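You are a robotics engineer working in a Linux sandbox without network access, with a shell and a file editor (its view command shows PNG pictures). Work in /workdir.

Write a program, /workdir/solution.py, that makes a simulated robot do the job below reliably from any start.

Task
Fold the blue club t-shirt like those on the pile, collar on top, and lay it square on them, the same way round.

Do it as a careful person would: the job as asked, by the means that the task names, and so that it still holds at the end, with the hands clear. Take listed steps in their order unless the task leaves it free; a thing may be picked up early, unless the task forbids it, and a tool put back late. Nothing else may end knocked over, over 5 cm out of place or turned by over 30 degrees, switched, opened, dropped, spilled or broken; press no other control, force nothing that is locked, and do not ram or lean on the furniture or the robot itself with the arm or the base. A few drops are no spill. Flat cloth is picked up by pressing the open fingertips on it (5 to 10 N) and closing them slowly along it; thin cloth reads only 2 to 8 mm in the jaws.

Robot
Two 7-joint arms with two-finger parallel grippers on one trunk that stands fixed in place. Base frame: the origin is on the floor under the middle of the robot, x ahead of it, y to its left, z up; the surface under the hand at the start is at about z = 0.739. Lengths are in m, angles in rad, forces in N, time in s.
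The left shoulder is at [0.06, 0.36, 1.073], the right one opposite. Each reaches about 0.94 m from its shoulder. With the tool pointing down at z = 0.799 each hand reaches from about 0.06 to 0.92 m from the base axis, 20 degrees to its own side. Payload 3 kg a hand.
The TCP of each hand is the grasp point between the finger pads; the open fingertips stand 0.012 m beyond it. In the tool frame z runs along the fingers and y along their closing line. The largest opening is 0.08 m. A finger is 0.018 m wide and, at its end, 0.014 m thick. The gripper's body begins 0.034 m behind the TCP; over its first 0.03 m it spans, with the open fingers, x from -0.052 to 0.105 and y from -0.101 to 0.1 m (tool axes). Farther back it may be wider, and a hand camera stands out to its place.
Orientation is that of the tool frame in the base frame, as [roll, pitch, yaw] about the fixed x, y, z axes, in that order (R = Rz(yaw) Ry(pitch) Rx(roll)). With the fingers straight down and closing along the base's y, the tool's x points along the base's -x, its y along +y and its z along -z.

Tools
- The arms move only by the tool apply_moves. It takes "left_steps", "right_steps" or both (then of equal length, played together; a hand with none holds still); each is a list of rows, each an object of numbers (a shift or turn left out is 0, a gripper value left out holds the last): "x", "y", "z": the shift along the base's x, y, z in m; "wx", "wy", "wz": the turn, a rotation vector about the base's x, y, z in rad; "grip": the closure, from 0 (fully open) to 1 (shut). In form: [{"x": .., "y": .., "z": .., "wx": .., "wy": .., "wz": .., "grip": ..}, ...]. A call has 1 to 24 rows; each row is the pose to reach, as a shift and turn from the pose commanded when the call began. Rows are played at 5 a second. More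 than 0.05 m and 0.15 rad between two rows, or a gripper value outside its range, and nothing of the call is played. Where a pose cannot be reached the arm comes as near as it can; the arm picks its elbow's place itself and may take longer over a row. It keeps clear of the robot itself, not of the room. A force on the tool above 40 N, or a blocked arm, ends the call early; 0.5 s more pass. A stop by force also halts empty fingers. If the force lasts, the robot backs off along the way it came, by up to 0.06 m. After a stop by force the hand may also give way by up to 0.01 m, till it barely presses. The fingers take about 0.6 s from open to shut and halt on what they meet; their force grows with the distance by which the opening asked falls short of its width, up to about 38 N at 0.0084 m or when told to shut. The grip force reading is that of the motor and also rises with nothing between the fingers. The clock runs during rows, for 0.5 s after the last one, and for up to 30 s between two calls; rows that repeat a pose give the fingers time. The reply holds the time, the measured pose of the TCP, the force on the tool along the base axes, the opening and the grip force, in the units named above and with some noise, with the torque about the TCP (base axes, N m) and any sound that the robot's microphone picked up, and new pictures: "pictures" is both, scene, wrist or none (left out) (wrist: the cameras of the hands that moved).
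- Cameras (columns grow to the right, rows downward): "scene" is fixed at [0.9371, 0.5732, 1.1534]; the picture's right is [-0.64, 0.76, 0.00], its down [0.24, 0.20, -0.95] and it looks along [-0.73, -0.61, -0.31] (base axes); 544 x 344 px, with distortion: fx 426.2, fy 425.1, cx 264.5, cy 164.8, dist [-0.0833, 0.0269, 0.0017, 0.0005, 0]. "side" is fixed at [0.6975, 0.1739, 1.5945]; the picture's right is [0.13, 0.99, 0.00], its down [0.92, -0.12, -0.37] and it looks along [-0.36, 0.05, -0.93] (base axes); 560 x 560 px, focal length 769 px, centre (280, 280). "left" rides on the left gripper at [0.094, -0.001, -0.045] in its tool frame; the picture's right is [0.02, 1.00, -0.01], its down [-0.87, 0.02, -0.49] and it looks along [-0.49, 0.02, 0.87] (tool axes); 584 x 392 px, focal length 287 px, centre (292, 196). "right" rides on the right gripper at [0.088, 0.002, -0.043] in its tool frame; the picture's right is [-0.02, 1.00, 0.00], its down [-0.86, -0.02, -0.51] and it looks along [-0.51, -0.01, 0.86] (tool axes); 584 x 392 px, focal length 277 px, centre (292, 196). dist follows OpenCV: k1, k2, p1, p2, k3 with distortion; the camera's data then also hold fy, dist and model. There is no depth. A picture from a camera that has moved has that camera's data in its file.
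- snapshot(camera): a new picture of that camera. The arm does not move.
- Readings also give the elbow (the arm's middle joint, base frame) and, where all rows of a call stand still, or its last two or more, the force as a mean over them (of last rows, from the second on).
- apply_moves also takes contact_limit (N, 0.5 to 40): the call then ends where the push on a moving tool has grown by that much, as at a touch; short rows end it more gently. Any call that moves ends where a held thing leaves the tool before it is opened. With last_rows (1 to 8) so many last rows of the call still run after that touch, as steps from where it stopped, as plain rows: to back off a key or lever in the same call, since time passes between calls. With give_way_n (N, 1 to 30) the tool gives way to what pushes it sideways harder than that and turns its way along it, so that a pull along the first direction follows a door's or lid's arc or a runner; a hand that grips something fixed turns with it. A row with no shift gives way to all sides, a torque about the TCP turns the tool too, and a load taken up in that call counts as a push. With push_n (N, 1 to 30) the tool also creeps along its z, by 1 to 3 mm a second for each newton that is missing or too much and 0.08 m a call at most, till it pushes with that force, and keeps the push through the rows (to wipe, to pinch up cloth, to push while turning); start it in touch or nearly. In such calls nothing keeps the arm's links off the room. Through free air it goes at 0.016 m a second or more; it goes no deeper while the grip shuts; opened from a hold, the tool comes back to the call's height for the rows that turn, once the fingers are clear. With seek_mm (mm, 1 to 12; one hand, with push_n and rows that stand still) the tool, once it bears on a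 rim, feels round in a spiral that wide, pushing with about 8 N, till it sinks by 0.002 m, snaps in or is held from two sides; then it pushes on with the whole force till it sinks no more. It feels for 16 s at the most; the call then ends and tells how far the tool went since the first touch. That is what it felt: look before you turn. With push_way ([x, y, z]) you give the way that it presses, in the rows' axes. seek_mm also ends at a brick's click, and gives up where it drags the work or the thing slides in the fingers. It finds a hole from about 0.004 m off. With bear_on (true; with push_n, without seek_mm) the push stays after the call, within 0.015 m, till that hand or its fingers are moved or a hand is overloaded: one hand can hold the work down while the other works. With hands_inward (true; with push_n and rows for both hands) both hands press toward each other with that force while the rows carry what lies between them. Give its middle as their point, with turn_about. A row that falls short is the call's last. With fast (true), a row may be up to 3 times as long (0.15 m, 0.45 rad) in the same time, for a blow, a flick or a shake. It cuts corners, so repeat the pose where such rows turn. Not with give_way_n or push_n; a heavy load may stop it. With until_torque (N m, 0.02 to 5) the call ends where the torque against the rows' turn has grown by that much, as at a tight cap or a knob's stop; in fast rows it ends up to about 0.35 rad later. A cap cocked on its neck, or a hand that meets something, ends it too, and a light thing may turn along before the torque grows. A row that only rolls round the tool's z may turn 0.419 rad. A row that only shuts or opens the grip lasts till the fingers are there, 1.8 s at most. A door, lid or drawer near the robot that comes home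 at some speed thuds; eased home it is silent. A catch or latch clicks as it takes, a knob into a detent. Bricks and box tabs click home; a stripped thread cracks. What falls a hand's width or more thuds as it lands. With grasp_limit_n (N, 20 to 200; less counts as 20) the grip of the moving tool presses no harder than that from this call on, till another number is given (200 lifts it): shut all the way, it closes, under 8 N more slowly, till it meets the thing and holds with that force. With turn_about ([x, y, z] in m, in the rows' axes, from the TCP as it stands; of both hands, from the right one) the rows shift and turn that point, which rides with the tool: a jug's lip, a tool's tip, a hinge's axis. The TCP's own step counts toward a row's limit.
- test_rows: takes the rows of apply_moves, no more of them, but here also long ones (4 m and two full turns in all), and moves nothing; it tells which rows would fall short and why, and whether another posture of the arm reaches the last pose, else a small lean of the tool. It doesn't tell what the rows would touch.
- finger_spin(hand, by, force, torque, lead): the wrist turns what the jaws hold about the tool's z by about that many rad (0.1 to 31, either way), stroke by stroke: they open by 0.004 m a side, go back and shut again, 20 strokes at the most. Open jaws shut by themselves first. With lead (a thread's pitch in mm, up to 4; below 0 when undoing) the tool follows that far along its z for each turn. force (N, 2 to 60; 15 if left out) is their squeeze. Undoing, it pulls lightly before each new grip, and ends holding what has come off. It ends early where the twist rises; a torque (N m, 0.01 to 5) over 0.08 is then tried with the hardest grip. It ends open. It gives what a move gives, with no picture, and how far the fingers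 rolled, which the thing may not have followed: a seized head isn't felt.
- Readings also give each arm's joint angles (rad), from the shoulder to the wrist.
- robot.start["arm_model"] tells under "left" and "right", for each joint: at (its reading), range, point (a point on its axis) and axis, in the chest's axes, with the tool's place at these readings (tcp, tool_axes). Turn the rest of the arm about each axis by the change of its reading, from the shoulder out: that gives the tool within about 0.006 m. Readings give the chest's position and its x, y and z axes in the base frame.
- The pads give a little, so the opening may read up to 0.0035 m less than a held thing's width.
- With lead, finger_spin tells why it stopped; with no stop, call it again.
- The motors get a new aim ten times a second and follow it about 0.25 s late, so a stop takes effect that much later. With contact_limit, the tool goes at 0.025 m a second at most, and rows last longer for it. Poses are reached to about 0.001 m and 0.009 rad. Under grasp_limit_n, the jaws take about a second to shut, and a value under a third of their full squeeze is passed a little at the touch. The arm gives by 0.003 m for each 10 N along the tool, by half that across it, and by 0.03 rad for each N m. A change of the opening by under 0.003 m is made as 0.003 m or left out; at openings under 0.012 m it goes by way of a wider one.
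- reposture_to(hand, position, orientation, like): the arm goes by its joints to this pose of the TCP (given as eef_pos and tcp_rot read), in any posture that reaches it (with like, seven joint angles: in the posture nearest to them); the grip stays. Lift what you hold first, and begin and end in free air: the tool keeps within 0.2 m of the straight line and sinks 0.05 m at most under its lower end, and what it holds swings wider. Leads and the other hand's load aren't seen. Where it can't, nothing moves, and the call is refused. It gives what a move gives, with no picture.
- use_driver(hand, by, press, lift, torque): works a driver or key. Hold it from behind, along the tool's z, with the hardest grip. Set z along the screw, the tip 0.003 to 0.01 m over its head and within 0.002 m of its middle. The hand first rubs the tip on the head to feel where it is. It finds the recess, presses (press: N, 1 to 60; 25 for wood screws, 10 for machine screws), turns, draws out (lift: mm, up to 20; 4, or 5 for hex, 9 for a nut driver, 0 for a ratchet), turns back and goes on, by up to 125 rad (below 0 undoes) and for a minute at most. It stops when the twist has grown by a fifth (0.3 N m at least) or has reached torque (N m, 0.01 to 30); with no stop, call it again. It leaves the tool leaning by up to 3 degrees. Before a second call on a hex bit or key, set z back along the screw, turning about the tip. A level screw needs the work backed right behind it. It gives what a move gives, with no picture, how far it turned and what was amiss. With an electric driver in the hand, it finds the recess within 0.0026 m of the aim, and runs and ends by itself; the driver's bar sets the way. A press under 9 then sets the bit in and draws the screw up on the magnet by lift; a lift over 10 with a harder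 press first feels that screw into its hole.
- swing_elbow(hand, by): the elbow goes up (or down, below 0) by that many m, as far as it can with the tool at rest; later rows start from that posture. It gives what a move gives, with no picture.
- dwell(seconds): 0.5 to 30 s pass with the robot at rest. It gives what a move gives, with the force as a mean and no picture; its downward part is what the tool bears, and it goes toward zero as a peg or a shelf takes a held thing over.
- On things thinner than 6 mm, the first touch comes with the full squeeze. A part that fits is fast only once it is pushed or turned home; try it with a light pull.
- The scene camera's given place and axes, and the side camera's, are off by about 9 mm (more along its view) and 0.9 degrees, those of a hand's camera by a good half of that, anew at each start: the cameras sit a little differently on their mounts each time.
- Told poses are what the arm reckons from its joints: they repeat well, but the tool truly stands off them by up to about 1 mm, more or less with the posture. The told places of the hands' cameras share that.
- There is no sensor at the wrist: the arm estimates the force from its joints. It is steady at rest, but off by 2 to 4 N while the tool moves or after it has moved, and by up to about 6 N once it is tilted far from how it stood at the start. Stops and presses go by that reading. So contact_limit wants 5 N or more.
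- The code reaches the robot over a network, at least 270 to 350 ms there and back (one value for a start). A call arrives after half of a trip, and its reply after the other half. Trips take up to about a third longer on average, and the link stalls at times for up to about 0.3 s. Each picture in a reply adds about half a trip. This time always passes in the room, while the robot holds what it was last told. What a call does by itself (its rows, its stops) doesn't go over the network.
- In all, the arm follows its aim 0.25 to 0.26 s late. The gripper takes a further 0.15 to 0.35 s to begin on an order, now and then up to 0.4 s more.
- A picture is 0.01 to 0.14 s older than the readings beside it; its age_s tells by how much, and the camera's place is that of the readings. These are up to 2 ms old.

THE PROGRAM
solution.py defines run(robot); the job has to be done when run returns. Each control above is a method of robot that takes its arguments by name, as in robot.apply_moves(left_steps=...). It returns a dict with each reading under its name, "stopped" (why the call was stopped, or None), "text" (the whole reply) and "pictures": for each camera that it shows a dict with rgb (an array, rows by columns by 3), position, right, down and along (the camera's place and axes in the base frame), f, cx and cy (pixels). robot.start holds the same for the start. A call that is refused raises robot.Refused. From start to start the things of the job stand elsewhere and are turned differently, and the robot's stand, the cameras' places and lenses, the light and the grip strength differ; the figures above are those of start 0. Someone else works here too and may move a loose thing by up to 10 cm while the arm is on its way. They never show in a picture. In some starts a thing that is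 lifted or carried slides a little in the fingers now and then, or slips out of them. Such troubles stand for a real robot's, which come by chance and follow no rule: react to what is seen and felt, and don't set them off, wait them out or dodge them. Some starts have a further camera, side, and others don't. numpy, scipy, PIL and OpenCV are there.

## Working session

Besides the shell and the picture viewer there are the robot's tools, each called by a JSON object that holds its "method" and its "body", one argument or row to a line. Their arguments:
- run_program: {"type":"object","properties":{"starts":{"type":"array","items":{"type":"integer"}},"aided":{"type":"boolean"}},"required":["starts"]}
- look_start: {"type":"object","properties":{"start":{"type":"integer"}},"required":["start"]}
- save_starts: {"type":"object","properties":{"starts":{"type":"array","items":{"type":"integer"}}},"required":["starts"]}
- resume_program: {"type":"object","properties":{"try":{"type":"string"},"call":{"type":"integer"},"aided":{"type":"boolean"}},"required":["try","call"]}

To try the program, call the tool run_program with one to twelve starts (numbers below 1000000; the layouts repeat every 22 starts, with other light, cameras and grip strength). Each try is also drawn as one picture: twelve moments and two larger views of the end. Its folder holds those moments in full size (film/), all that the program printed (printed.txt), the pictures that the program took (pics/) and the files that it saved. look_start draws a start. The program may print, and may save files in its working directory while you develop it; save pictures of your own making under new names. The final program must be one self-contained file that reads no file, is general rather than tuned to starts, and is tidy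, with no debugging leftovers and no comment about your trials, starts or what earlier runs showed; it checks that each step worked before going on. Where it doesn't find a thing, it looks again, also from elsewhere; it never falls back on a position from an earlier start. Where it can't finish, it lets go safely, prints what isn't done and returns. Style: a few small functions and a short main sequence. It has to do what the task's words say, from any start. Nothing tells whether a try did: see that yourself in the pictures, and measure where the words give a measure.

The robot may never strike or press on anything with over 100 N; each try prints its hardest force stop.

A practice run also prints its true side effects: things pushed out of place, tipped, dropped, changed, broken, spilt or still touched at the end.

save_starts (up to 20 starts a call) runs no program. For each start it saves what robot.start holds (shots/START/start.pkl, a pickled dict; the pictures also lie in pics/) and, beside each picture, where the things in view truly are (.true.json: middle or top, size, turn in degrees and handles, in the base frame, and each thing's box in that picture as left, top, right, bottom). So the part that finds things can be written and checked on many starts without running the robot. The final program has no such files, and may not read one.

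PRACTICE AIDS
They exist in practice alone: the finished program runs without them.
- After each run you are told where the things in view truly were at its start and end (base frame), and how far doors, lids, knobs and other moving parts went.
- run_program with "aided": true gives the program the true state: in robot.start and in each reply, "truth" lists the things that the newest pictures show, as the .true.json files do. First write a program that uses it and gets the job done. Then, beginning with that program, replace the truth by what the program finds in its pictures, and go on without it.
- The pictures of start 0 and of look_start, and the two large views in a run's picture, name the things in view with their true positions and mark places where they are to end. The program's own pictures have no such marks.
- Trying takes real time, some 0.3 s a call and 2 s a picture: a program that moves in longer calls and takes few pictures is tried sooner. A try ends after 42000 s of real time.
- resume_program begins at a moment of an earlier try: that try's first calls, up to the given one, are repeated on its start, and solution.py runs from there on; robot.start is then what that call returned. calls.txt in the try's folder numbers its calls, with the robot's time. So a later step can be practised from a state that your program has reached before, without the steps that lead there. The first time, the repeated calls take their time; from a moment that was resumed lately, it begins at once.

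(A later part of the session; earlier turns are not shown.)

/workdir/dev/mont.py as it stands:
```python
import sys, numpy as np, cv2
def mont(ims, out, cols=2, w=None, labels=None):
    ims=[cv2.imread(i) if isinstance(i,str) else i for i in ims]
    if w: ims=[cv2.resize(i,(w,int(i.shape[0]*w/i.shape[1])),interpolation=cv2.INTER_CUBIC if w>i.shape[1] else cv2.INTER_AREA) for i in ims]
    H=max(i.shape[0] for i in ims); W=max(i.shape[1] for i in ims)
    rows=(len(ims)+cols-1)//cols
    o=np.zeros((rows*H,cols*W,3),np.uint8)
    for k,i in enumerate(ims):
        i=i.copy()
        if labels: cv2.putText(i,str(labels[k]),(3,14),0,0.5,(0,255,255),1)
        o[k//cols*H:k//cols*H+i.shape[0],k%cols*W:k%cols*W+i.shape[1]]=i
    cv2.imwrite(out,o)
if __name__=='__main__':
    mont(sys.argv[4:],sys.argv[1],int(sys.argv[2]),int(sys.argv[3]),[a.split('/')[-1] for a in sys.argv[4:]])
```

View /workdir/v/m.png

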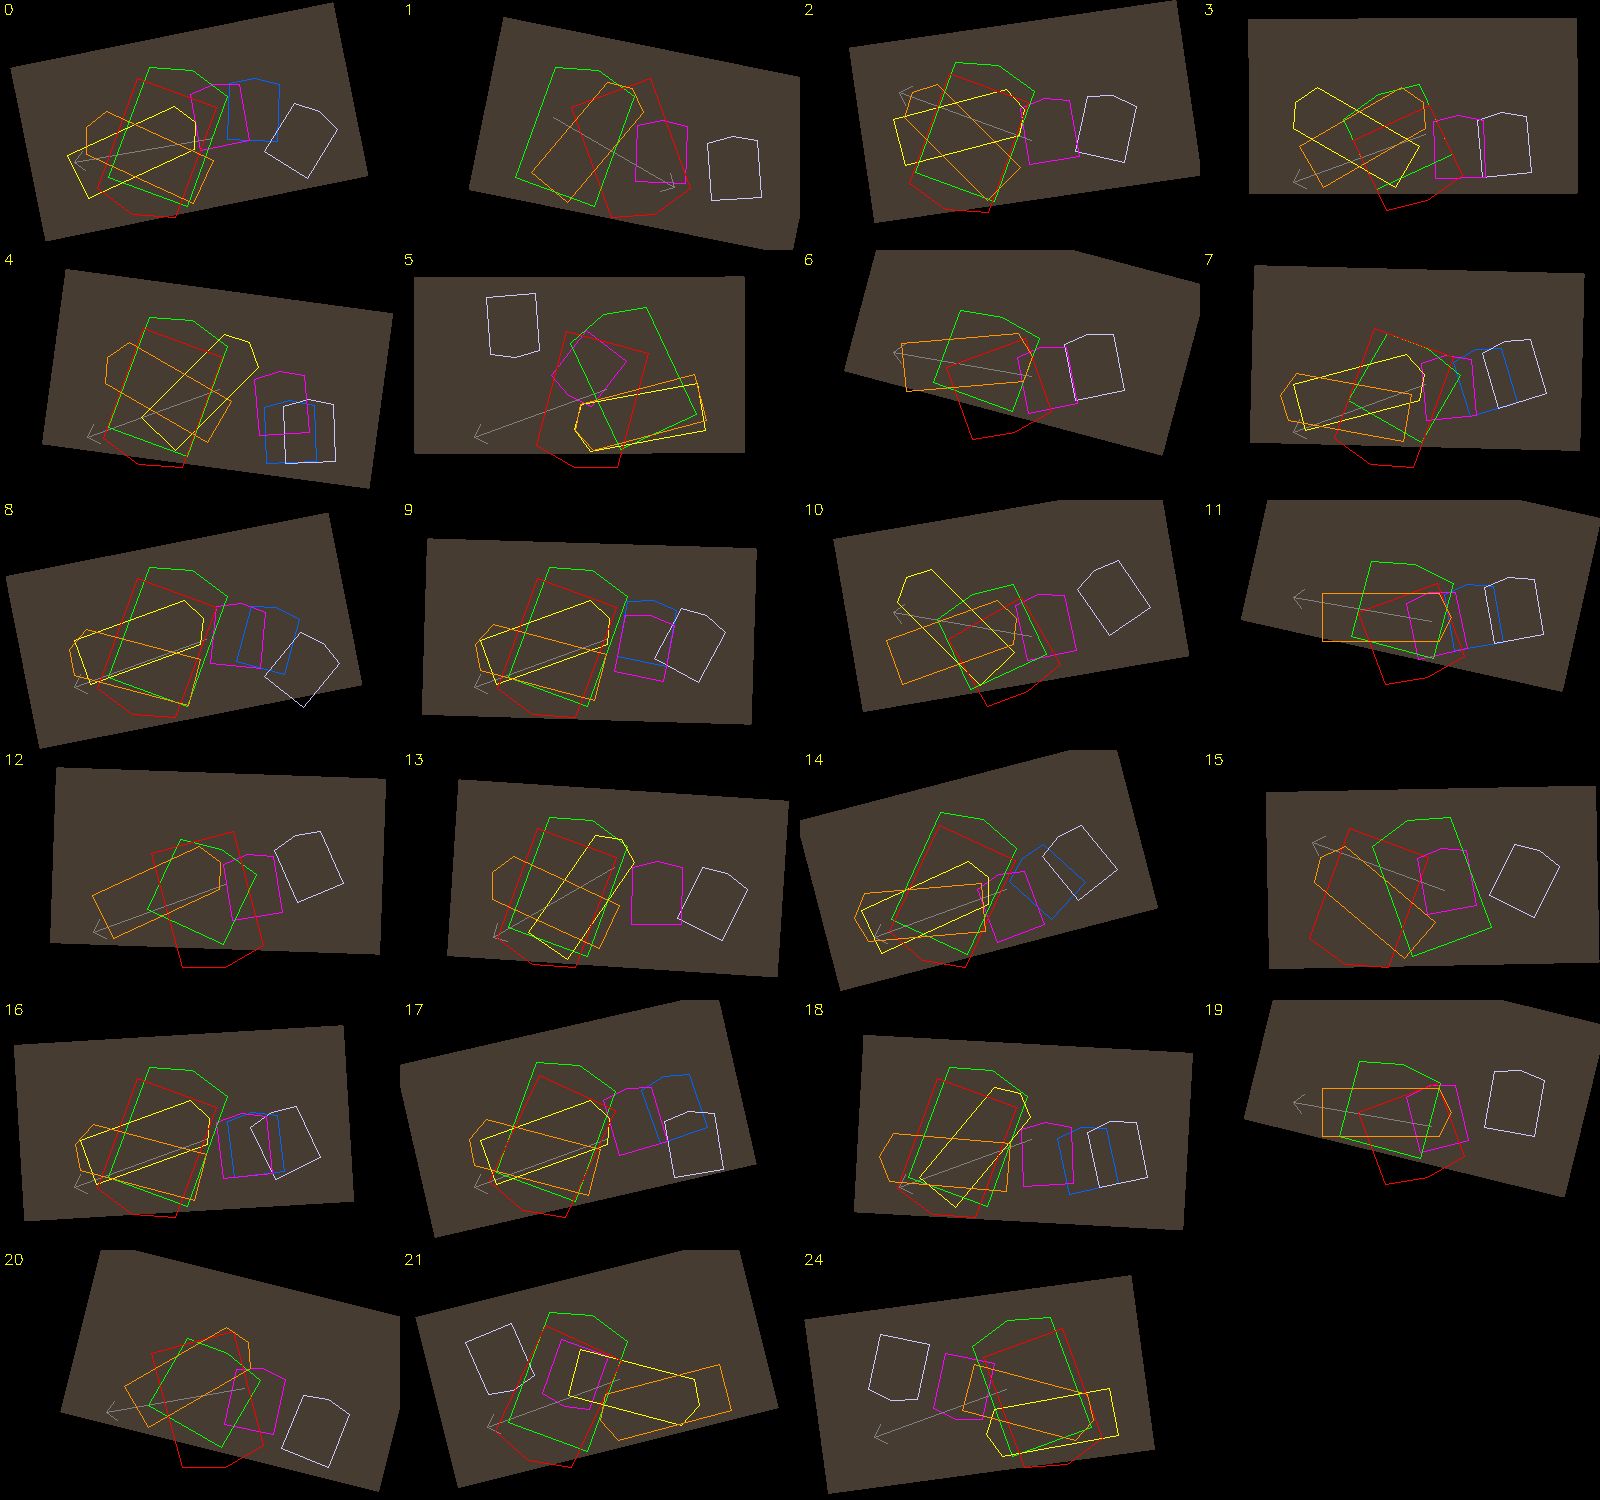

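```bash
cd /workdir && ls && wc -l src/* && cat src/a_rig.py
```

```text
dev
pics
runs
shots
solution.py
src
start0
v
  195 src/a_rig.py
  200 src/b_see.py
  177 src/c_plan.py
  572 total
"""Fold the crumpled club t-shirt and lay it on the pile of folded ones.

The shirt is hung from its corners until it lies flat and face up. One two-handed lay folds
both sides under, a second one halves it onto the pile. The pile is slid to where both hands
reach it, and slid back to its place at the end.

Places and directions in the plane of the table are complex numbers, x + iy.
"""
import itertools
from collections import namedtuple

import cv2
import numpy as np
from scipy import ndimage
from scipy.optimize import least_squares
from scipy.spatial.transform import Rotation

HANDS = ('left', 'right')
SIDE = {'left': 1, 'right': -1}
SHOULDER = {'left': 0.06 + 0.36j, 'right': 0.06 - 0.36j}
SHOULDER_Z = 1.073
MAX_STRETCH = 0.703                     # from shoulder to wrist, with the elbow still bent
FINGERTIP = 0.012

SHIRT_WIDTH, SHIRT_LENGTH = 0.336, 0.468
LOGO_FROM_HEM = 0.354
PILE_WIDTH, PILE_LENGTH, PILE_HEIGHT = 0.20, 0.227, 0.042
STRIP_WIDTH = 0.19                      # with the sides folded under; it widens a little in the air

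# A hand: TCP place, TCP height over the table, the way from its camera to its fingers, and the
# lean about the closing line (above 0 lifts the camera's side).
Pose = namedtuple('Pose', 'at height yaw pitch')
# A garment: its middle and the way its collar points.
Place = namedtuple('Place', 'at way')


class Trouble(Exception):
    """A step did not work."""


def unit(z):
    return z / np.abs(z)


def wrap(angle):
    return (angle + np.pi) % (2 * np.pi) - np.pi


def other(hand):
    return 'right' if hand == 'left' else 'left'


# ---------------------------------------------------------------- arms

def stretch(arm, fingers):
    """Distance from shoulder to wrist, for the TCP at `arm` from the shoulder."""
    along = (arm * fingers).sum(-1)
    across = np.linalg.norm(arm - along[..., None] * fingers, axis=-1)
    return np.hypot(along - 0.207, across - 0.088)


def tool_axes(yaw, pitch):
    return Rotation.from_euler('yz', np.stack([pitch + np.pi, yaw], -1))


def wrist_turn(hand, at, yaw):
    """How far a yaw turns the wrist from the middle of its range."""
    return wrap(yaw - np.angle(at - SHOULDER[hand]) + SIDE[hand] * np.pi / 4)


def pose(hand, at, height, yaw, pitch=0.0):
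    """A pose, with its yaw on the turn that the wrist's range allows."""
    middle = np.angle(at - SHOULDER[hand]) - SIDE[hand] * np.pi / 4
    return Pose(at, height, middle + wrist_turn(hand, at, yaw), pitch)


def rest_pose(hand):
    return pose(hand, 0.38 + 0.33j * SIDE[hand], 0.35, -SIDE[hand] * np.pi / 2)


class Arms:
    """Moves the hands through poses."""

    def __init__(self, robot):
        self.robot, self.reading = robot, robot.start
        self.table_z = SHOULDER_Z - 0.33    # only for the first look round; then it is measured
        self.pose = {hand: self.measured_pose(hand) for hand in HANDS}

    def position(self, hand):
        return np.array(self.reading[hand + '_eef_pos'], float)

    def rotation(self, hand):
        return Rotation.from_euler('xyz', self.reading[hand + '_tcp_rot'])

    def measured_pose(self, hand):
        x, y, z = self.position(hand)
        pitch, _, yaw = self.rotation(hand).as_euler('yxz')
        return pose(hand, x + 1j * y, z - self.table_z, yaw, wrap(pitch - np.pi))

    def holds(self, hand):
        return 0.0007 < self.reading[hand + '_width'] < 0.022

    def arm_vector(self, hand, at, height):
        flat = at - SHOULDER[hand]
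        return np.stack([flat.real, flat.imag, height + self.table_z - SHOULDER_Z], -1)

    def frames(self, hand, track):
        """Positions and rotations along a track; the fingers tilt outward where reach needs it."""
        at, (height, yaw, pitch) = track[:, 0], track[:, 1:].real.T
        arm, axes = self.arm_vector(hand, at, height), tool_axes(yaw, pitch)
        hinge = np.cross([0, 0, -1.0], arm)
        hinge /= np.linalg.norm(hinge, axis=1, keepdims=True)
        tilts, fingers = np.arange(0, 1.9, 0.02), axes.apply([0, 0, 1.0])
        need = [stretch(arm, Rotation.from_rotvec(hinge * t).apply(fingers)) for t in tilts]
        tilt = tilts[np.maximum(need, MAX_STRETCH).argmin(0)]
        return (np.c_[at.real, at.imag, height + self.table_z],
                Rotation.from_rotvec(hinge * tilt[:, None]) * axes)

    def tracks(self, ways, speed, ease):
        """One frame a row for each hand, beginning with the one it has. `ease` rows are averaged."""
        tracks = {hand: np.array([self.pose[hand]], complex) for hand in ways}
        fine = np.linspace(0, 1, 9)
        for goals in zip(*ways.values()):
            legs = {hand: (tracks[hand][-1], np.array(goal) - tracks[hand][-1])
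                    for hand, goal in zip(ways, goals)}
            seconds = np.full(len(fine) - 1, 1e-4)
            for hand, (begin, step) in legs.items():
                places, axes = self.frames(hand, begin + fine[:, None] * step)
                turns = (axes[1:] * axes[:-1].inv()).magnitude()
                shifts = np.linalg.norm(np.diff(places, axis=0), axis=1)
                seconds = np.maximum(seconds, np.maximum(shifts, turns / 3) / speed)
            clock = np.r_[0, np.cumsum(seconds)]
            ticks = np.linspace(0, clock[-1], int(np.ceil(clock[-1] * 5)) + 1)[1:]
            share = np.interp(ticks, clock, fine)[:, None]
            for hand, (begin, step) in legs.items():
                tracks[hand] = np.r_[tracks[hand], begin + share * step]
        frames = {}
        for hand, track in tracks.items():
            padded = np.pad(track, ((ease - 1, ease - 1), (0, 0)), 'edge')
            track = np.lib.stride_tricks.sliding_window_view(padded, ease, axis=0).mean(-1)
            places, axes = self.frames(hand, track)
            fade = np.linspace(1, 0, len(track))[:, None]
            askew = (self.rotation(hand) * axes[0].inv()).as_rotvec()
            frames[hand] = (places + fade * (self.position(hand) - places[0]),
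                            Rotation.from_rotvec(fade * askew) * axes)
        return frames

    @staticmethod
    def rows(frames, begin, picks, **grip):
        steps = {}
        for hand, (places, axes) in frames.items():
            moves = np.c_[places[picks] - places[begin], (axes[picks] * axes[begin].inv()).as_rotvec()]
            steps[hand + '_steps'] = [dict(zip(('x', 'y', 'z', 'wx', 'wy', 'wz'), move), **grip)
                                      for move in moves.tolist()]
        return steps

    def play(self, **call):
        self.reading = self.robot.apply_moves(**call)

    def can(self, ways):
        """Whether the robot finds that the hands get through these poses."""
        frames = self.tracks(ways, 0.4, 1)
        last = len(next(iter(frames.values()))[0]) - 1
        picks = np.unique(np.linspace(1, last, 24).round().astype(int))
        try:
            return 'fall short' not in self.robot.test_rows(**self.rows(frames, 0, picks))['text']
        except self.robot.Refused:
            return False

    def move(self, ways, speed=0.5, ease=1, opening=None, **limits):
        """Take each hand through its list of poses; the lists are equally long."""
        frames = self.tracks(ways, speed, ease)
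        grip = {} if opening is None else {'grip': 1 - opening / 0.08}
        count = len(next(iter(frames.values()))[0])
        if speed > 0.2:
            limits['fast'] = True
        for begin in range(0, count - 1, 24):
            picks = np.arange(begin + 1, min(begin + 25, count))
            self.play(**self.rows(frames, begin, picks, **grip), **limits)
            short = max(np.linalg.norm(places[picks[-1]] - self.position(hand))
                        for hand, (places, _) in frames.items())
            if self.reading['stopped'] or short > 0.025:
                self.pose.update({hand: self.measured_pose(hand) for hand in ways})
                raise Trouble(self.reading['stopped'] or 'an arm fell short')
        self.pose.update({hand: way[-1] for hand, way in ways.items()})

    def raised(self, hand, height):
        return self.pose[hand]._replace(height=max(self.pose[hand].height, height))

    def press(self, hands, rows, force):
        """Lower the fingertips until they bear with `force`, then play `rows`."""
        self.play(**{hand + '_steps': [{}] * 6 + rows for hand in hands}, push_n=force)
        for hand in hands:
            self.pose[hand] = self.pose[hand]._replace(height=self.position(hand)[2] - self.table_z)
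```

```bash
cd /workdir && cat src/b_see.py
```

```text
# ---------------------------------------------------------------- pictures

CELL = 0.002
GRID = np.add.outer(np.arange(0.1, 1.3, CELL), 1j * np.arange(-0.9, 0.9, CELL))


def camera_axes(picture):
    return np.c_[picture['right'], picture['down'], picture['along']]


def matched_rays(shots):
    """Features seen in two pictures: which pictures, and the rays in their cameras' axes."""
    sift, found, matches = cv2.SIFT_create(1200, contrastThreshold=0.012), [], []
    for _, picture in shots:
        points, looks = sift.detectAndCompute(cv2.cvtColor(picture['rgb'], cv2.COLOR_RGB2GRAY), None)
        pixels = np.reshape([p.pt for p in points], (-1, 2)) - [picture['cx'], picture['cy']]
        found.append((np.c_[pixels / picture['f'], np.ones(len(pixels))], looks))
    for i, j in itertools.combinations([k for k, f in enumerate(found) if len(f[0]) > 2], 2):
        matches += [(i, j, *found[i][0][best.queryIdx], *found[j][0][best.trainIdx])
                    for best, second in cv2.BFMatcher().knnMatch(found[i][1], found[j][1], 2)
                    if best.distance < 0.7 * second.distance]
    matches = np.reshape(matches, (-1, 8))
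    return matches[:, :2].astype(int), matches[:, 2:].reshape(-1, 2, 3)


def calibrate(shots):
    """Turn and shift of each hand camera that make matched rays meet, and the table's height."""
    which, rays = matched_rays(shots)
    axes = np.array([camera_axes(picture) for _, picture in shots])[which]
    eyes = np.array([picture['position'] for _, picture in shots])[which]
    owner = np.array([HANDS.index(hand) for hand, _ in shots])[which]

    def meet(errors):
        errors = errors.reshape(2, 6)
        ways = (axes @ Rotation.from_rotvec(errors[:, :3]).as_matrix()[owner] @ rays[..., None])[..., 0]
        origins = eyes + (axes @ errors[owner, 3:, None])[..., 0]
        normal, base = np.cross(ways[:, 0], ways[:, 1]), origins[:, 1] - origins[:, 0]
        size = np.linalg.norm(normal, axis=1) + 1e-9
        depth = (np.cross(base, ways[:, 1]) * normal).sum(1) / size ** 2
        return (base * normal).sum(1) / size, origins[:, 0, 2] + depth * ways[:, 0, 2]

    errors, usual = np.zeros(12), np.tile([0.006] * 3 + [0.004] * 3, 2)
    for gate in (0.03, 0.01, 0.004, 0.002):
        gap, z = meet(errors)
        good = (abs(gap) < gate) & (abs(z - SHOULDER_Z + 0.3) < 0.12)
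        if good.sum() < 15:
            raise Trouble('the table was not seen well enough')
        errors = least_squares(lambda e: np.r_[meet(e)[0][good] * 3 / gate, 0.5 * e / usual],
                               errors, loss='soft_l1', x_scale=usual).x
    z = meet(errors)[1][good]
    return dict(zip(HANDS, errors.reshape(2, 6))), np.percentile(z, 25)


def corrected(picture, error):
    axes = camera_axes(picture)
    right, down, along = (axes @ Rotation.from_rotvec(error[:3]).as_matrix()).T
    return dict(picture, position=picture['position'] + axes @ error[3:], right=right, down=down, along=along)


def top_view(picture, z):
    """The picture's colours on GRID at height z; NaN where it shows nothing."""
    points = np.dstack([GRID.real, GRID.imag, np.full(GRID.shape, z)]) - picture['position']
    seen = (points @ camera_axes(picture)).astype(np.float32)
    pixels = seen[..., :2] / np.maximum(seen[..., 2:], 1e-3) * picture['f'] + [picture['cx'], picture['cy']]
    return cv2.remap(picture['rgb'].astype(np.float32), pixels.astype(np.float32), None,
                     cv2.INTER_LINEAR, borderValue=(np.nan,) * 3)


def blueness(view):
    return (view[..., 2] - view[..., 0]) / (view[..., 2] + view[..., 0] + 10)


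def morph(mask, operation, size):
    cells = int(size / CELL) | 1
    disc = cv2.getStructuringElement(cv2.MORPH_ELLIPSE, (cells, cells))
    return cv2.morphologyEx(mask.astype(np.uint8), operation, disc) > 0


def blobs(mask, least_area):
    """The connected parts of a mask, largest first."""
    labels, _ = ndimage.label(mask)
    areas = np.bincount(labels.ravel())[1:] * CELL ** 2
    return [labels == k + 1 for k in np.argsort(-areas) if areas[k] >= least_area]


def outline(mask):
    """Points round a blob, CELL apart."""
    rings, _ = cv2.findContours(mask.astype(np.uint8), cv2.RETR_EXTERNAL, cv2.CHAIN_APPROX_NONE)
    columns, rows = max(rings, key=len)[:, 0].T
    ring = GRID[rows, columns]
    run = np.r_[0, np.cumsum(abs(np.diff(ring)))]
    return np.interp(np.arange(0, run[-1], CELL), run, ring)


def covers(mask, points):
    cells = (points - GRID[0, 0]) / CELL
    return mask[np.clip(np.rint(cells.real).astype(int), 0, GRID.shape[0] - 1),
                np.clip(np.rint(cells.imag).astype(int), 0, GRID.shape[1] - 1)]


def patch(along, across):
    """Points that fill a rectangle."""
    return np.add.outer(np.arange(*along, CELL), 1j * np.arange(*across, CELL))


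def outside(points, place, length=PILE_LENGTH, width=PILE_WIDTH):
    """Signed distance of points from a rectangle, by default a folded shirt."""
    local = (points - place.at) / place.way
    x, y = abs(local.real) - length / 2, abs(local.imag) - width / 2
    return np.hypot(np.maximum(x, 0), np.maximum(y, 0)) + np.minimum(np.maximum(x, y), 0)


def corners(ring):
    """Convex corners of an outline: index, inner angle and inward direction."""
    behind, ahead = np.roll(ring, 16) - ring, np.roll(ring, -16) - ring
    sense = np.sign((ring.conj() * np.roll(ring, -1)).imag.sum())
    angle = (sense * np.angle(behind * ahead.conj())) % (2 * np.pi)
    smooth = ndimage.gaussian_filter1d(angle, 2, mode='wrap')
    sharp = (smooth == ndimage.minimum_filter1d(smooth, 25, mode='wrap')) & (angle < 2.6)
    return [(k, angle[k], unit(ahead[k]) * np.exp(0.5j * sense * angle[k])) for k in np.flatnonzero(sharp)]


def logos(view, cloth):
    """The printed cubes that lie open on the cloth, each with the way to its collar."""
    light = view.sum(-1)
    printed = cloth & ((blueness(view) < 0.15) | (light > 1.45 * np.nanmedian(light[cloth])))
    found = []
    for cube in blobs(morph(morph(printed, cv2.MORPH_CLOSE, 0.006), cv2.MORPH_OPEN, 0.03), 0.0016):
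        orange = cube & (blueness(view) < -0.2)
        if cube.sum() * CELL ** 2 < 0.008 and 0.12 < orange.sum() / cube.sum() < 0.55:
            middle = GRID[cube].mean()
            found.append(Place(middle, unit(GRID[orange].mean() - middle) * np.exp(-2.1j)))
    return found


class Table:
    """The table top, as the rectangle round everything of its colour."""

    def __init__(self, views):
        wood = np.zeros(GRID.shape, bool)
        ahead = (abs(GRID.real - 0.72) < 0.15) & (abs(GRID.imag) < 0.45)
        for view in views:
            view = cv2.GaussianBlur(view, (0, 0), 1.5)
            warmth = np.log((view[..., 0] + 8) / (view[..., 2] + 8))
            usual, high = np.nanpercentile(warmth[ahead & ~(blueness(view) > 0.1)], [50, 84])
            alike = warmth > usual - np.clip(4 * (high - usual), 0.07, 0.35)
            for part in blobs(morph(alike, cv2.MORPH_OPEN, 0.02), 0.1)[:1]:
                wood |= part
        if not wood.any():
            raise Trouble('the table was not found')
        ring = outline(wood)
        ways = np.exp(1j * np.arange(-0.75, 0.75, 0.005))
        turned = ring / ways[:, None]
        self.way = ways[np.argmin(np.ptp(turned.real, axis=1) * np.ptp(turned.imag, axis=1))]
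        ring = ring / self.way
        self.near, self.far = ring.real.min(), ring.real.max()
        self.right, self.left = ring.imag.min(), ring.imag.max()

    def from_edges(self, points):
        depth = (points / self.way).real
        return np.minimum(depth - self.near, self.far - depth)

    def from_ends(self, points):
        across = (points / self.way).imag
        return np.minimum(across - self.right, self.left - across)

    def cloth_in(self, view):
        near = (self.from_edges(GRID) > -0.08) & (self.from_ends(GRID) > 0.012)
        blue = morph((blueness(view) > 0.15) & near, cv2.MORPH_OPEN, 0.006)
        return ndimage.binary_fill_holes(blue)


def parallax(picture, points, z_from, z_to):
    """Where the rays through points at one height cross another height."""
    x, y, z = picture['position']
    return x + 1j * y + (points - x - 1j * y) * (z - z_to) / (z - z_from)


def find_pile(picture, table, table_z):
    """The share of the pile's outline that the picture shows, and the pile's place."""
    top = table_z + PILE_HEIGHT - 0.004
    view = top_view(picture, top)
    best = (0, None)
    for cloth in blobs(table.cloth_in(view), 0.035):
        upper = outline(cloth)
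        lower = parallax(picture, upper, top, table_z + 0.004)

        def misfit(values):
            place = Place(values[0] + 1j * values[1], np.exp(1j * values[2]))
            return np.minimum(outside(upper, place), outside(lower, place))

        for logo, turn in itertools.product(logos(view, cloth), (-0.25, 0.25)):
            guess = [logo.at.real, logo.at.imag, np.angle(logo.way) + turn]
            fit = least_squares(misfit, guess, loss='cauchy', f_scale=0.01, x_scale=[1, 1, 8])
            share = (abs(fit.fun) < 0.011).sum() * CELL / (2 * PILE_LENGTH + 2 * PILE_WIDTH)
            if share > best[0]:
                best = (share, Place(fit.x[0] + 1j * fit.x[1], np.exp(1j * fit.x[2])))
    return best
```

```bash
cd /workdir && cat src/c_plan.py; cat dev/t3.py; ls dev runs
```

```text
# ---------------------------------------------------------------- where to do things

SPOTS = np.add.outer(np.arange(0.3, 0.96, 0.02), 1j * np.arange(-0.5, 0.51, 0.025)).ravel()
HAND_LINES = 1j * np.exp(1j * np.radians(np.arange(-70, 71, 5)))    # from the right hand to the left
PUSH_HEIGHT = 0.018


def over(excess, scale):
    return (np.maximum(excess, 0) / scale) ** 2


def choices(*axes):
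    """Every combination of the given values, as flat arrays."""
    return [a.ravel() for a in np.meshgrid(*axes, indexing='ij')]


def ranked(cost, at, way, count=8):
    """Indices of the cheapest placements, no two of them alike."""
    cost = cost.copy()
    for _ in range(count):
        k = np.argmin(cost)
        yield k
        cost[(abs(at - at[k]) < 0.07) & (abs(way - way[k]) < 0.2)] = np.inf


class Room:
    """Costs of putting hands and cloth at places, given the table and where the pile stands."""

    def __init__(self, table, *piles):
        self.table, self.piles = table, piles

    def near_pile(self, at, margin):
        return sum(over(margin - outside(at, pile), 0.015) for pile in self.piles)

    def hand(self, hand, at, height, margin=0.11):
        radius = abs(at - SHOULDER[hand])
        reach = np.interp(height, [0.02, 0.12, 0.3, 0.62], [0.845, 0.875, 0.895, 0.855])
        cost = over(radius - reach + 0.11, 0.08) + over(radius - reach, 0.004)
        cost = cost + over(0.34 - radius, 0.03) + over(0.3 - at.real, 0.02)
        cost = cost + over(0.17 - self.table.from_ends(at), 0.005)
        return cost + self.near_pile(at, margin if height < 0.12 else 0.03)

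    def grasp(self, hand, at, margin=0.11):
        return self.hand(hand, at, 0.02, margin) + over(0.04 - self.table.from_edges(at), 0.008)

    @staticmethod
    def crossing(left, right, height):
        """Cost of one arm reaching across the other."""
        skew = abs(np.angle((left - right) / (1j * (left + right))))
        return over(skew - 0.5, 0.45) + over(skew - (1.2 if height > 0.2 else 1.6), 0.04)

    def hands(self, left, right, height, margin=0.11):
        return (self.hand('left', left, height, margin) + self.hand('right', right, height, margin)
                + self.crossing(left, right, height))

    def grasps(self, left, right, margin=0.11):
        return (self.grasp('left', left, margin) + self.grasp('right', right, margin)
                + self.crossing(left, right, 0))

    def either_grasps(self, one, two, margin=0.11):
        return np.minimum(self.grasps(one, two, margin), self.grasps(two, one, margin))

    def cloth(self, *points, overhang=0.05):
        return sum(over(0.015 - self.table.from_edges(at), overhang)
                   + over(0.03 - self.table.from_ends(at), 0.015) + self.near_pile(at, 0.04)
                   for at in points)


def plan_trail(room, hand, held_at, length):
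    """Where one hand ends, and the way back along the shirt that it has drawn out behind it."""
    end, back = choices(SPOTS, np.exp(1j * np.radians(np.arange(0, 360, 10))))
    tail = end + back * length
    cost = room.hand(hand, end, 0.04) + room.hand(hand, tail, length) + room.either_grasps(end, tail, 0.08)
    cost += room.cloth(*(tail - back * (0.12 + 0.13j * side) for side in (1, -1)), overhang=0.02)
    k = np.argmin(cost + over(abs(tail - held_at), 0.7))
    return end[k], back[k]


def plan_lay(room, span, length, senses, by_hem):
    """Ways to lay down a shirt that hangs from both hands.

    Gives the costs, the hands' middle at the end, their line, the way from them to the tail,
    and the room taken that way: where the table is shallow, the rest goes into a pleat.
    """
    middle, line, sense, extent = choices(SPOTS, HAND_LINES, senses, np.unique(np.minimum([0.31, 0.37, 1], length)))
    back, half = -1j * line * sense, line * span / 2
    tail, swept = middle + back * (extent - 0.03), middle - 0.05 * back
    margin = 0.11 if by_hem else 0.07
    cost = room.hands(tail + half, tail - half, length) + room.grasps(middle + half, middle - half, margin)
    cost += room.hands(swept + half, swept - half, 0.02, margin) / 3 + 4 * (extent < length)
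    if by_hem:
        cost += room.cloth(tail, *(tail - 0.08 * back + 0.24 * side * line for side in (1, -1)), overhang=0.09)
        cost += room.cloth(tail - 0.05 * back, overhang=0.015)
        folds = [side * line * STRIP_WIDTH / 2 for side in (1, -1)]
        cost += np.min([room.either_grasps(middle + fold, tail - 0.03 * back + fold) for fold in folds], 0)
    else:
        for side in (1, -1):
            cost += room.either_grasps(middle + side * half, tail + side * 0.09 * line) / 2
    return cost, middle, line, back, extent


def edge_grips(strip, pile):
    """Where the left and the right hand take the strip, to lay it the way the pile lies."""
    half = 1j * strip.way * np.sign(pile.way.real) * (STRIP_WIDTH / 2 - 0.012)
    return strip.at + half, strip.at - half


def plan_strip(room, lay_spot, collar_hand, held_side):
    """Costs and places for the shirt with its sides folded under."""
    middle, line = choices(SPOTS, HAND_LINES)
    strip = Place(middle, line * SIDE[collar_hand])
    across, half = -1j * held_side * strip.way, line * 0.2
    held = middle - across * STRIP_WIDTH / 2
    cost = room.hands(held - 0.03 * across + half, held - 0.03 * across - half, 0.02)
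    for shift, height in ((-0.03, 0.38), (0.26, 0.19)):
        cost += room.hands(held + shift * across + half, held + shift * across - half, height) / 2
    both = Room(room.table, *room.piles, lay_spot)
    rim = [middle + strip.way * (x + 1j * y) for x in (-0.24, -0.1, 0.1, 0.24) for y in (-0.11, 0.11)]
    cost += both.cloth(*rim, overhang=0.015) + 2 * both.grasps(*edge_grips(strip, lay_spot), 0.13)
    return cost, strip


def lay_spot_cost(table, pile):
    """How hard it is for both hands to lay the shirt on a pile that stands there."""
    room, half = Room(table), 1j * pile.way * np.sign(pile.way.real) * 0.085
    cost = 0
    for along, height in ((0.12, 0.31), (-0.14, 0.07)):
        middle = pile.at + along * pile.way
        cost = cost + room.hands(middle + half, middle - half, height)
    return cost


def pushed(pile, heading, length, bend, slant):
    """The pile's place and the heading after two fingertips have pushed it along an arc."""
    turn = length * bend
    shift = heading * np.exp(1j * (slant + turn / 2)) * length * np.sinc(turn / (2 * np.pi))
    return Place(pile.at + shift, pile.way * np.exp(1j * turn)), heading * np.exp(1j * turn)


def pusher_cost(table, hand, at, heading, pitch):
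    flat = at - SHOULDER[hand]
    arm = np.stack([flat.real, flat.imag, np.full(at.shape, -0.32)], -1)
    lean = heading * np.sin(pitch)
    need = stretch(arm, np.stack([lean.real, lean.imag, np.full(at.shape, -np.cos(pitch))], -1))
    return (over(need - 0.69, 0.03) + over(need - 0.72, 0.002) + over(0.27 - need, 0.01)
            + over(abs(wrist_turn(hand, at, np.angle(-heading))) - 2.65, 0.05)
            + over(0.04 + 0.25 * pitch - table.from_ends(at), 0.005))


def plan_pushes(table, pile, goal_cost, from_shirt, pitch, to_return):
    """Pushes that bring the pile nearer to a goal, best first: hand, poses and the pile's new place."""
    face, length, bend, slant = choices(1j ** np.arange(4), np.arange(0.015, 0.5, 0.015),
                                        np.linspace(-3, 3, 19), np.linspace(-0.24, 0.24, 7))
    gap = np.where(abs(face.real) > 0.5, PILE_LENGTH, PILE_WIDTH) / 2 + 0.016
    common = over(length, 0.3) + over(abs(bend), 5) + over(abs(slant), 0.5)
    there, back = dict.fromkeys(HANDS, 0), dict.fromkeys(HANDS, 0)
    for share in (0, 0.5, 1):
        place, heading = pushed(pile, pile.way * face, length * share, bend, slant)
        common += over(0.1 - table.from_edges(place.at), 0.01) + over(0.17 - table.from_ends(place.at), 0.01)
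        for x, y in itertools.product((-0.12, 0, 0.12), (-0.105, 0.105)):
            now = min(0.04, covers(from_shirt, pile.at + pile.way * (x + 1j * y)))
            common += over(now - covers(from_shirt, place.at + place.way * (x + 1j * y)), 0.015)
        for y in (-0.05, 0.05):
            common += over(0.025 - covers(from_shirt, place.at - heading * (gap + 0.02 + 1j * y)), 0.01)
        for hand in HANDS:
            there[hand] += pusher_cost(table, hand, place.at - heading * gap, heading, pitch)
            back[hand] += pusher_cost(table, hand, place.at + heading * gap, -heading, 0.45) * to_return
    cost = common + goal_cost(place) + np.minimum(*there.values()) + np.minimum(*back.values())
    for k in ranked(cost, place.at, heading, 4):
        if cost[k] < goal_cost(pile):
            hand, poses = min(HANDS, key=lambda h: there[h][k]), []
            for run in np.linspace(0, length[k], int(length[k] / 0.06) + 2):
                after, ahead = pushed(pile, pile.way * face[k], run, bend[k], slant[k])
                poses.append(pose(hand, after.at - ahead * gap[k], PUSH_HEIGHT, np.angle(-ahead), pitch))
            yield hand, poses, after

import pickle,glob,time,sys
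sys.path.insert(0,'dev')
from mont import mont
exec(''.join(open(f'src/{f}.py').read() for f in ('a_rig','b_see','c_plan')))
ims=[];lab=[];r=0.004
def px(z): return (int((0.8-z.imag)/r),int((1.15-z.real)/r))
def rect(im,p,l,w,c):
    cv2.polylines(im,[np.array([px(p.at+p.way*(a*l/2+1j*b*w/2)) for a,b in ((1,1),(1.2,0),(1,-1),(-1,-1),(-1,1))])],True,c,1)
far=np.ones(GRID.shape)
for k,(td,tp,zt) in pickle.load(open('dev/layouts.pkl','rb')).items():
    T=Table.__new__(Table); T.__dict__=td; home=Place(*tp); t0=time.time()
    im=np.zeros((250,400,3),'u1'); im[cv2.resize(((T.from_edges(GRID)>0)&(T.from_ends(GRID)>0))[25:525,50:850][::-1,::-1].astype('u1'),(400,250))>0]=(50,60,70)
    p=list(plan_pushes(T,home,lambda q:lay_spot_cost(T,q),far,0.05,1)); spot=p[0][2] if p else home
    pile=home
    if abs(home.at.imag)<0.37:
        p=list(plan_pushes(T,home,lambda q:over(0.47-abs(q.at.imag),0.06),far,0.05,1)); pile=p[0][2] if p else home
    room=Room(T,pile); rect(im,home,.227,.2,(255,100,0)); rect(im,pile,.227,.2,(255,200,200)); rect(im,spot,.227,.2,(255,0,255))
    msg=[k,'spot %.1f'%lay_spot_cost(T,spot)]
    e,b=plan_trail(room,'left',0.6,0.56); cv2.arrowedLine(im,px(e+b*.56),px(e),(128,128,128))
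    c=plan_lay(room,0.52,0.35,(1,-1),False)[0]; msg.append('diag %.1f'%c.min())
    for s,col in ((1,(0,255,0)),(-1,(0,0,255))):
        c,m,l,b,E=plan_lay(room,0.31,0.47,(s,),True); i=c.argmin(); rect(im,Place(m[i]+b[i]*(E[i]/2-.02),b[i]),E[i],.336,col)
        best=[]
        for side in (1,-1):
            hp=m[i]+side*1j*b[i]*.095; sp=hp+b[i]*(E[i]-.06)
            for ch in HANDS:
                g=room.grasps(sp,hp) if ch=='left' else room.grasps(hp,sp)
                cs,st=plan_strip(room,spot,ch,side); j=cs.argmin(); best.append((g+cs[j],g,Place(st.at[j],st.way[j])))
        t,g,st=min(best,key=lambda x:x[0]); rect(im,st,.47,.19,(0,255,255) if s>0 else (0,150,255))
        msg.append('| lay%+d %.1f E%.2f A%d pinch %.1f strip %.1f'%(s,c[i],E[i],np.degrees(np.angle(l[i]/1j)),g,t-g))
    print(*msg,round(time.time()-t0,1)); ims.append(im); lab.append(k)
mont(ims,'v/m.png',4,None,lab)
dev:
base0.py
base1.py
base2.py
base3.py
cal.py
e1.py
e10.py
e11.py
e12.py
e13.py
e2.py
e3.py
e4.py
e5.py
e6.py
e7.py
e8.py
e9.py
layouts.pkl
mont.py
mosaic.py
ortho.py
show.sh
snaps.py
t1.py
t2.py
t3.py
tab.py

runs:
003_start0
004_start1
004_start10
004_start11
004_start14
004_start18
004_start19
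004_start21
004_start24
004_start4
004_start5
004_start8
004_start9
005_start1
005_start12
005_start13
005_start15
005_start2
005_start3
006_start13
007_start13
008_start13
009_start13
010_start13
011_start13
012_start13
013_start13
014_start13
015_start13
016_start0
016_start1
016_start10
016_start2
016_start3
016_start4
016_start5
016_start6
016_start7
016_start8
016_start9
017_start11
017_start12
017_start13
017_start14
017_start15
017_start16
017_start17
017_start18
017_start19
017_start20
017_start21
017_start24
018_start13
```

```bash
cd /workdir && cat dev/base3.py | head -250; cat dev/show.sh dev/snaps.py dev/mont.py dev/ortho.py
```

```text
PC=np.array([0.533,-0.449]); U=np.array([0.899,-0.438]); V=np.array([0.438,0.899])
def pinch(g,pts,opening=0.04,f=8,up=0,pitch=0.0,roll=0.0):
    zt=g.zt
    g.go(speed=0.45,**{h:[([*xy,zt+0.10],tool(yaw,pitch,roll),1-opening/0.08)]*2 for h,(xy,yaw) in pts.items()})
    g.go(**{h:([*xy,zt+0.022+up],tool(yaw,pitch,roll)) for h,(xy,yaw) in pts.items()})
    r=[dict(grip=float(x),x=0.0003*(i%2*2-1)) for i,x in enumerate(np.linspace(1-opening/0.08,0.78,5)[1:])]
    g.call(**{h+'_steps':[{}]*5+r+[dict(grip=1)] for h in pts},push_n=f); g.log('pinched')
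    assert all(g.now[h+'_width']>0.0008 for h in pts)
def lookpile(g,tag):
    g.go(speed=0.4,right=[([*(PC-[0.04,0]),g.zt+0.33],tool(0,0.45),0)]*2)
    g.snap('right',tag)
def watch(g):
    g.go(speed=0.4,left=[([0.62,0.05,g.zt+0.3],tool(-1.65,-0.45),0)]*2)
cd /workdir; R=$(ls -d runs/* | tail -1); cut -c1-230 $R/log.txt; grep snapshot $R/calls.txt | cut -d' ' -f1 | tr '\n' ' '
python3 dev/snaps.py 3 0.0013 ${3:-0.28} ${4:-0.88} ${1:--0.22} ${2:-0.47} $R/snap*flat*.pkl; cp v/m.png v/a.png
python3 - <<F
import sys,glob,pickle,cv2,numpy as np
sys.path.insert(0,'dev')
from mont import mont
fs=[f for f in sorted(glob.glob('$R/snap*.pkl')) if 'flat' not in f and '_a.' not in f]
a=cv2.imread('v/a.png')
if fs:
    mont([pickle.load(open(f,'rb'))[0]['rgb'][...,::-1].copy() for f in fs],'v/b.png',3,531,[f.split('snap')[-1] for f in fs]); b=cv2.imread('v/b.png')
    w=min(a.shape[1],b.shape[1]); cv2.imwrite('v/m.png',np.vstack([a[:,:w],b[:,:w]]))
F
import sys,glob,pickle,numpy as np,cv2
sys.path.insert(0,'/workdir/dev')
from mont import mont
from ortho import ortho
# usage: snaps.py cols res x0 x1 y0 y1 globs...
cols=int(sys.argv[1]); res,x1,x0,y1,y0=map(float,sys.argv[2:7])
ims=[];lab=[]
for f in sys.argv[7:]:
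    p,T,*_=pickle.load(open(f,'rb'))
    im=ortho(p,0.745,res,x0,x1,y0,y1)
    for t in T or []:
        if 'own_corners' in t:
            for q,c in zip(t['own_corners']+[t['neck']],[(0,0,255),(0,0,255),(0,255,0),(0,255,0),(0,255,255)]):
                cv2.circle(im,(int((y0-q[1])/res),int((x0-q[0])/res)),3,c,1)
    ims.append(im); lab.append(f.replace('runs/','').replace('.pkl','').replace('snap',''))
mont(ims,'/workdir/v/m.png',cols,None,lab)
import sys, numpy as np, cv2
def mont(ims, out, cols=2, w=None, labels=None):
    ims=[cv2.imread(i) if isinstance(i,str) else i for i in ims]
    if w: ims=[cv2.resize(i,(w,int(i.shape[0]*w/i.shape[1])),interpolation=cv2.INTER_CUBIC if w>i.shape[1] else cv2.INTER_AREA) for i in ims]
    H=max(i.shape[0] for i in ims); W=max(i.shape[1] for i in ims)
    rows=(len(ims)+cols-1)//cols
    o=np.zeros((rows*H,cols*W,3),np.uint8)
    for k,i in enumerate(ims):
        i=i.copy()
        if labels: cv2.putText(i,str(labels[k]),(3,14),0,0.5,(0,255,255),1)
        o[k//cols*H:k//cols*H+i.shape[0],k%cols*W:k%cols*W+i.shape[1]]=i
    cv2.imwrite(out,o)
if __name__=='__main__':
    mont(sys.argv[4:],sys.argv[1],int(sys.argv[2]),int(sys.argv[3]),[a.split('/')[-1] for a in sys.argv[4:]])
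import numpy as np, cv2, pickle, glob, sys
sys.path.insert(0,'/workdir/dev')
from mont import mont
def project(p, P):
    d=P-p['position']; z=d@p['along']; z=np.where(z>1e-3,z,np.nan)
    return (d@p['right'])/z*p['f']+p['cx'], (d@p['down'])/z*p['f']+p['cy']
def ortho(p,z,res=0.004,x0=1.3,x1=0.0,y0=1.0,y1=-1.0):
    xs=np.arange(x0,x1,-res); ys=np.arange(y0,y1,-res)
    X,Y=np.meshgrid(xs,ys,indexing='ij')
    u,v=project(p,np.stack([X,Y,np.full_like(X,z)],-1))
    return cv2.remap(p['rgb'][...,::-1].copy(),np.nan_to_num(u,nan=-9).astype('f4'),np.nan_to_num(v,nan=-9).astype('f4'),cv2.INTER_LINEAR)
if __name__=='__main__':
    ims=[];lab=[]
    for d in sorted(glob.glob('runs/004_*'),key=lambda s:int(s.split('start')[1])):
        l=pickle.load(open(d+'/snap000_left.pkl','rb'))[0]; r=pickle.load(open(d+'/snap001_right.pkl','rb'))[0]
        a=ortho(l,0.738); b=ortho(r,0.738); a[:,250:]=b[:,250:]
        for s in (0.36,-0.36): cv2.circle(a,(int((1-s)/0.004),int(1.24/0.004)),200,(0,0,255),1)
        for x in (0.3,0.5): cv2.line(a,(0,int((1.3-x)/0.004)),(500,int((1.3-x)/0.004)),(0,255,0),1)
        ims.append(a); lab.append(d[9:])
    mont(ims,'v/m.png',3,None,lab)
```

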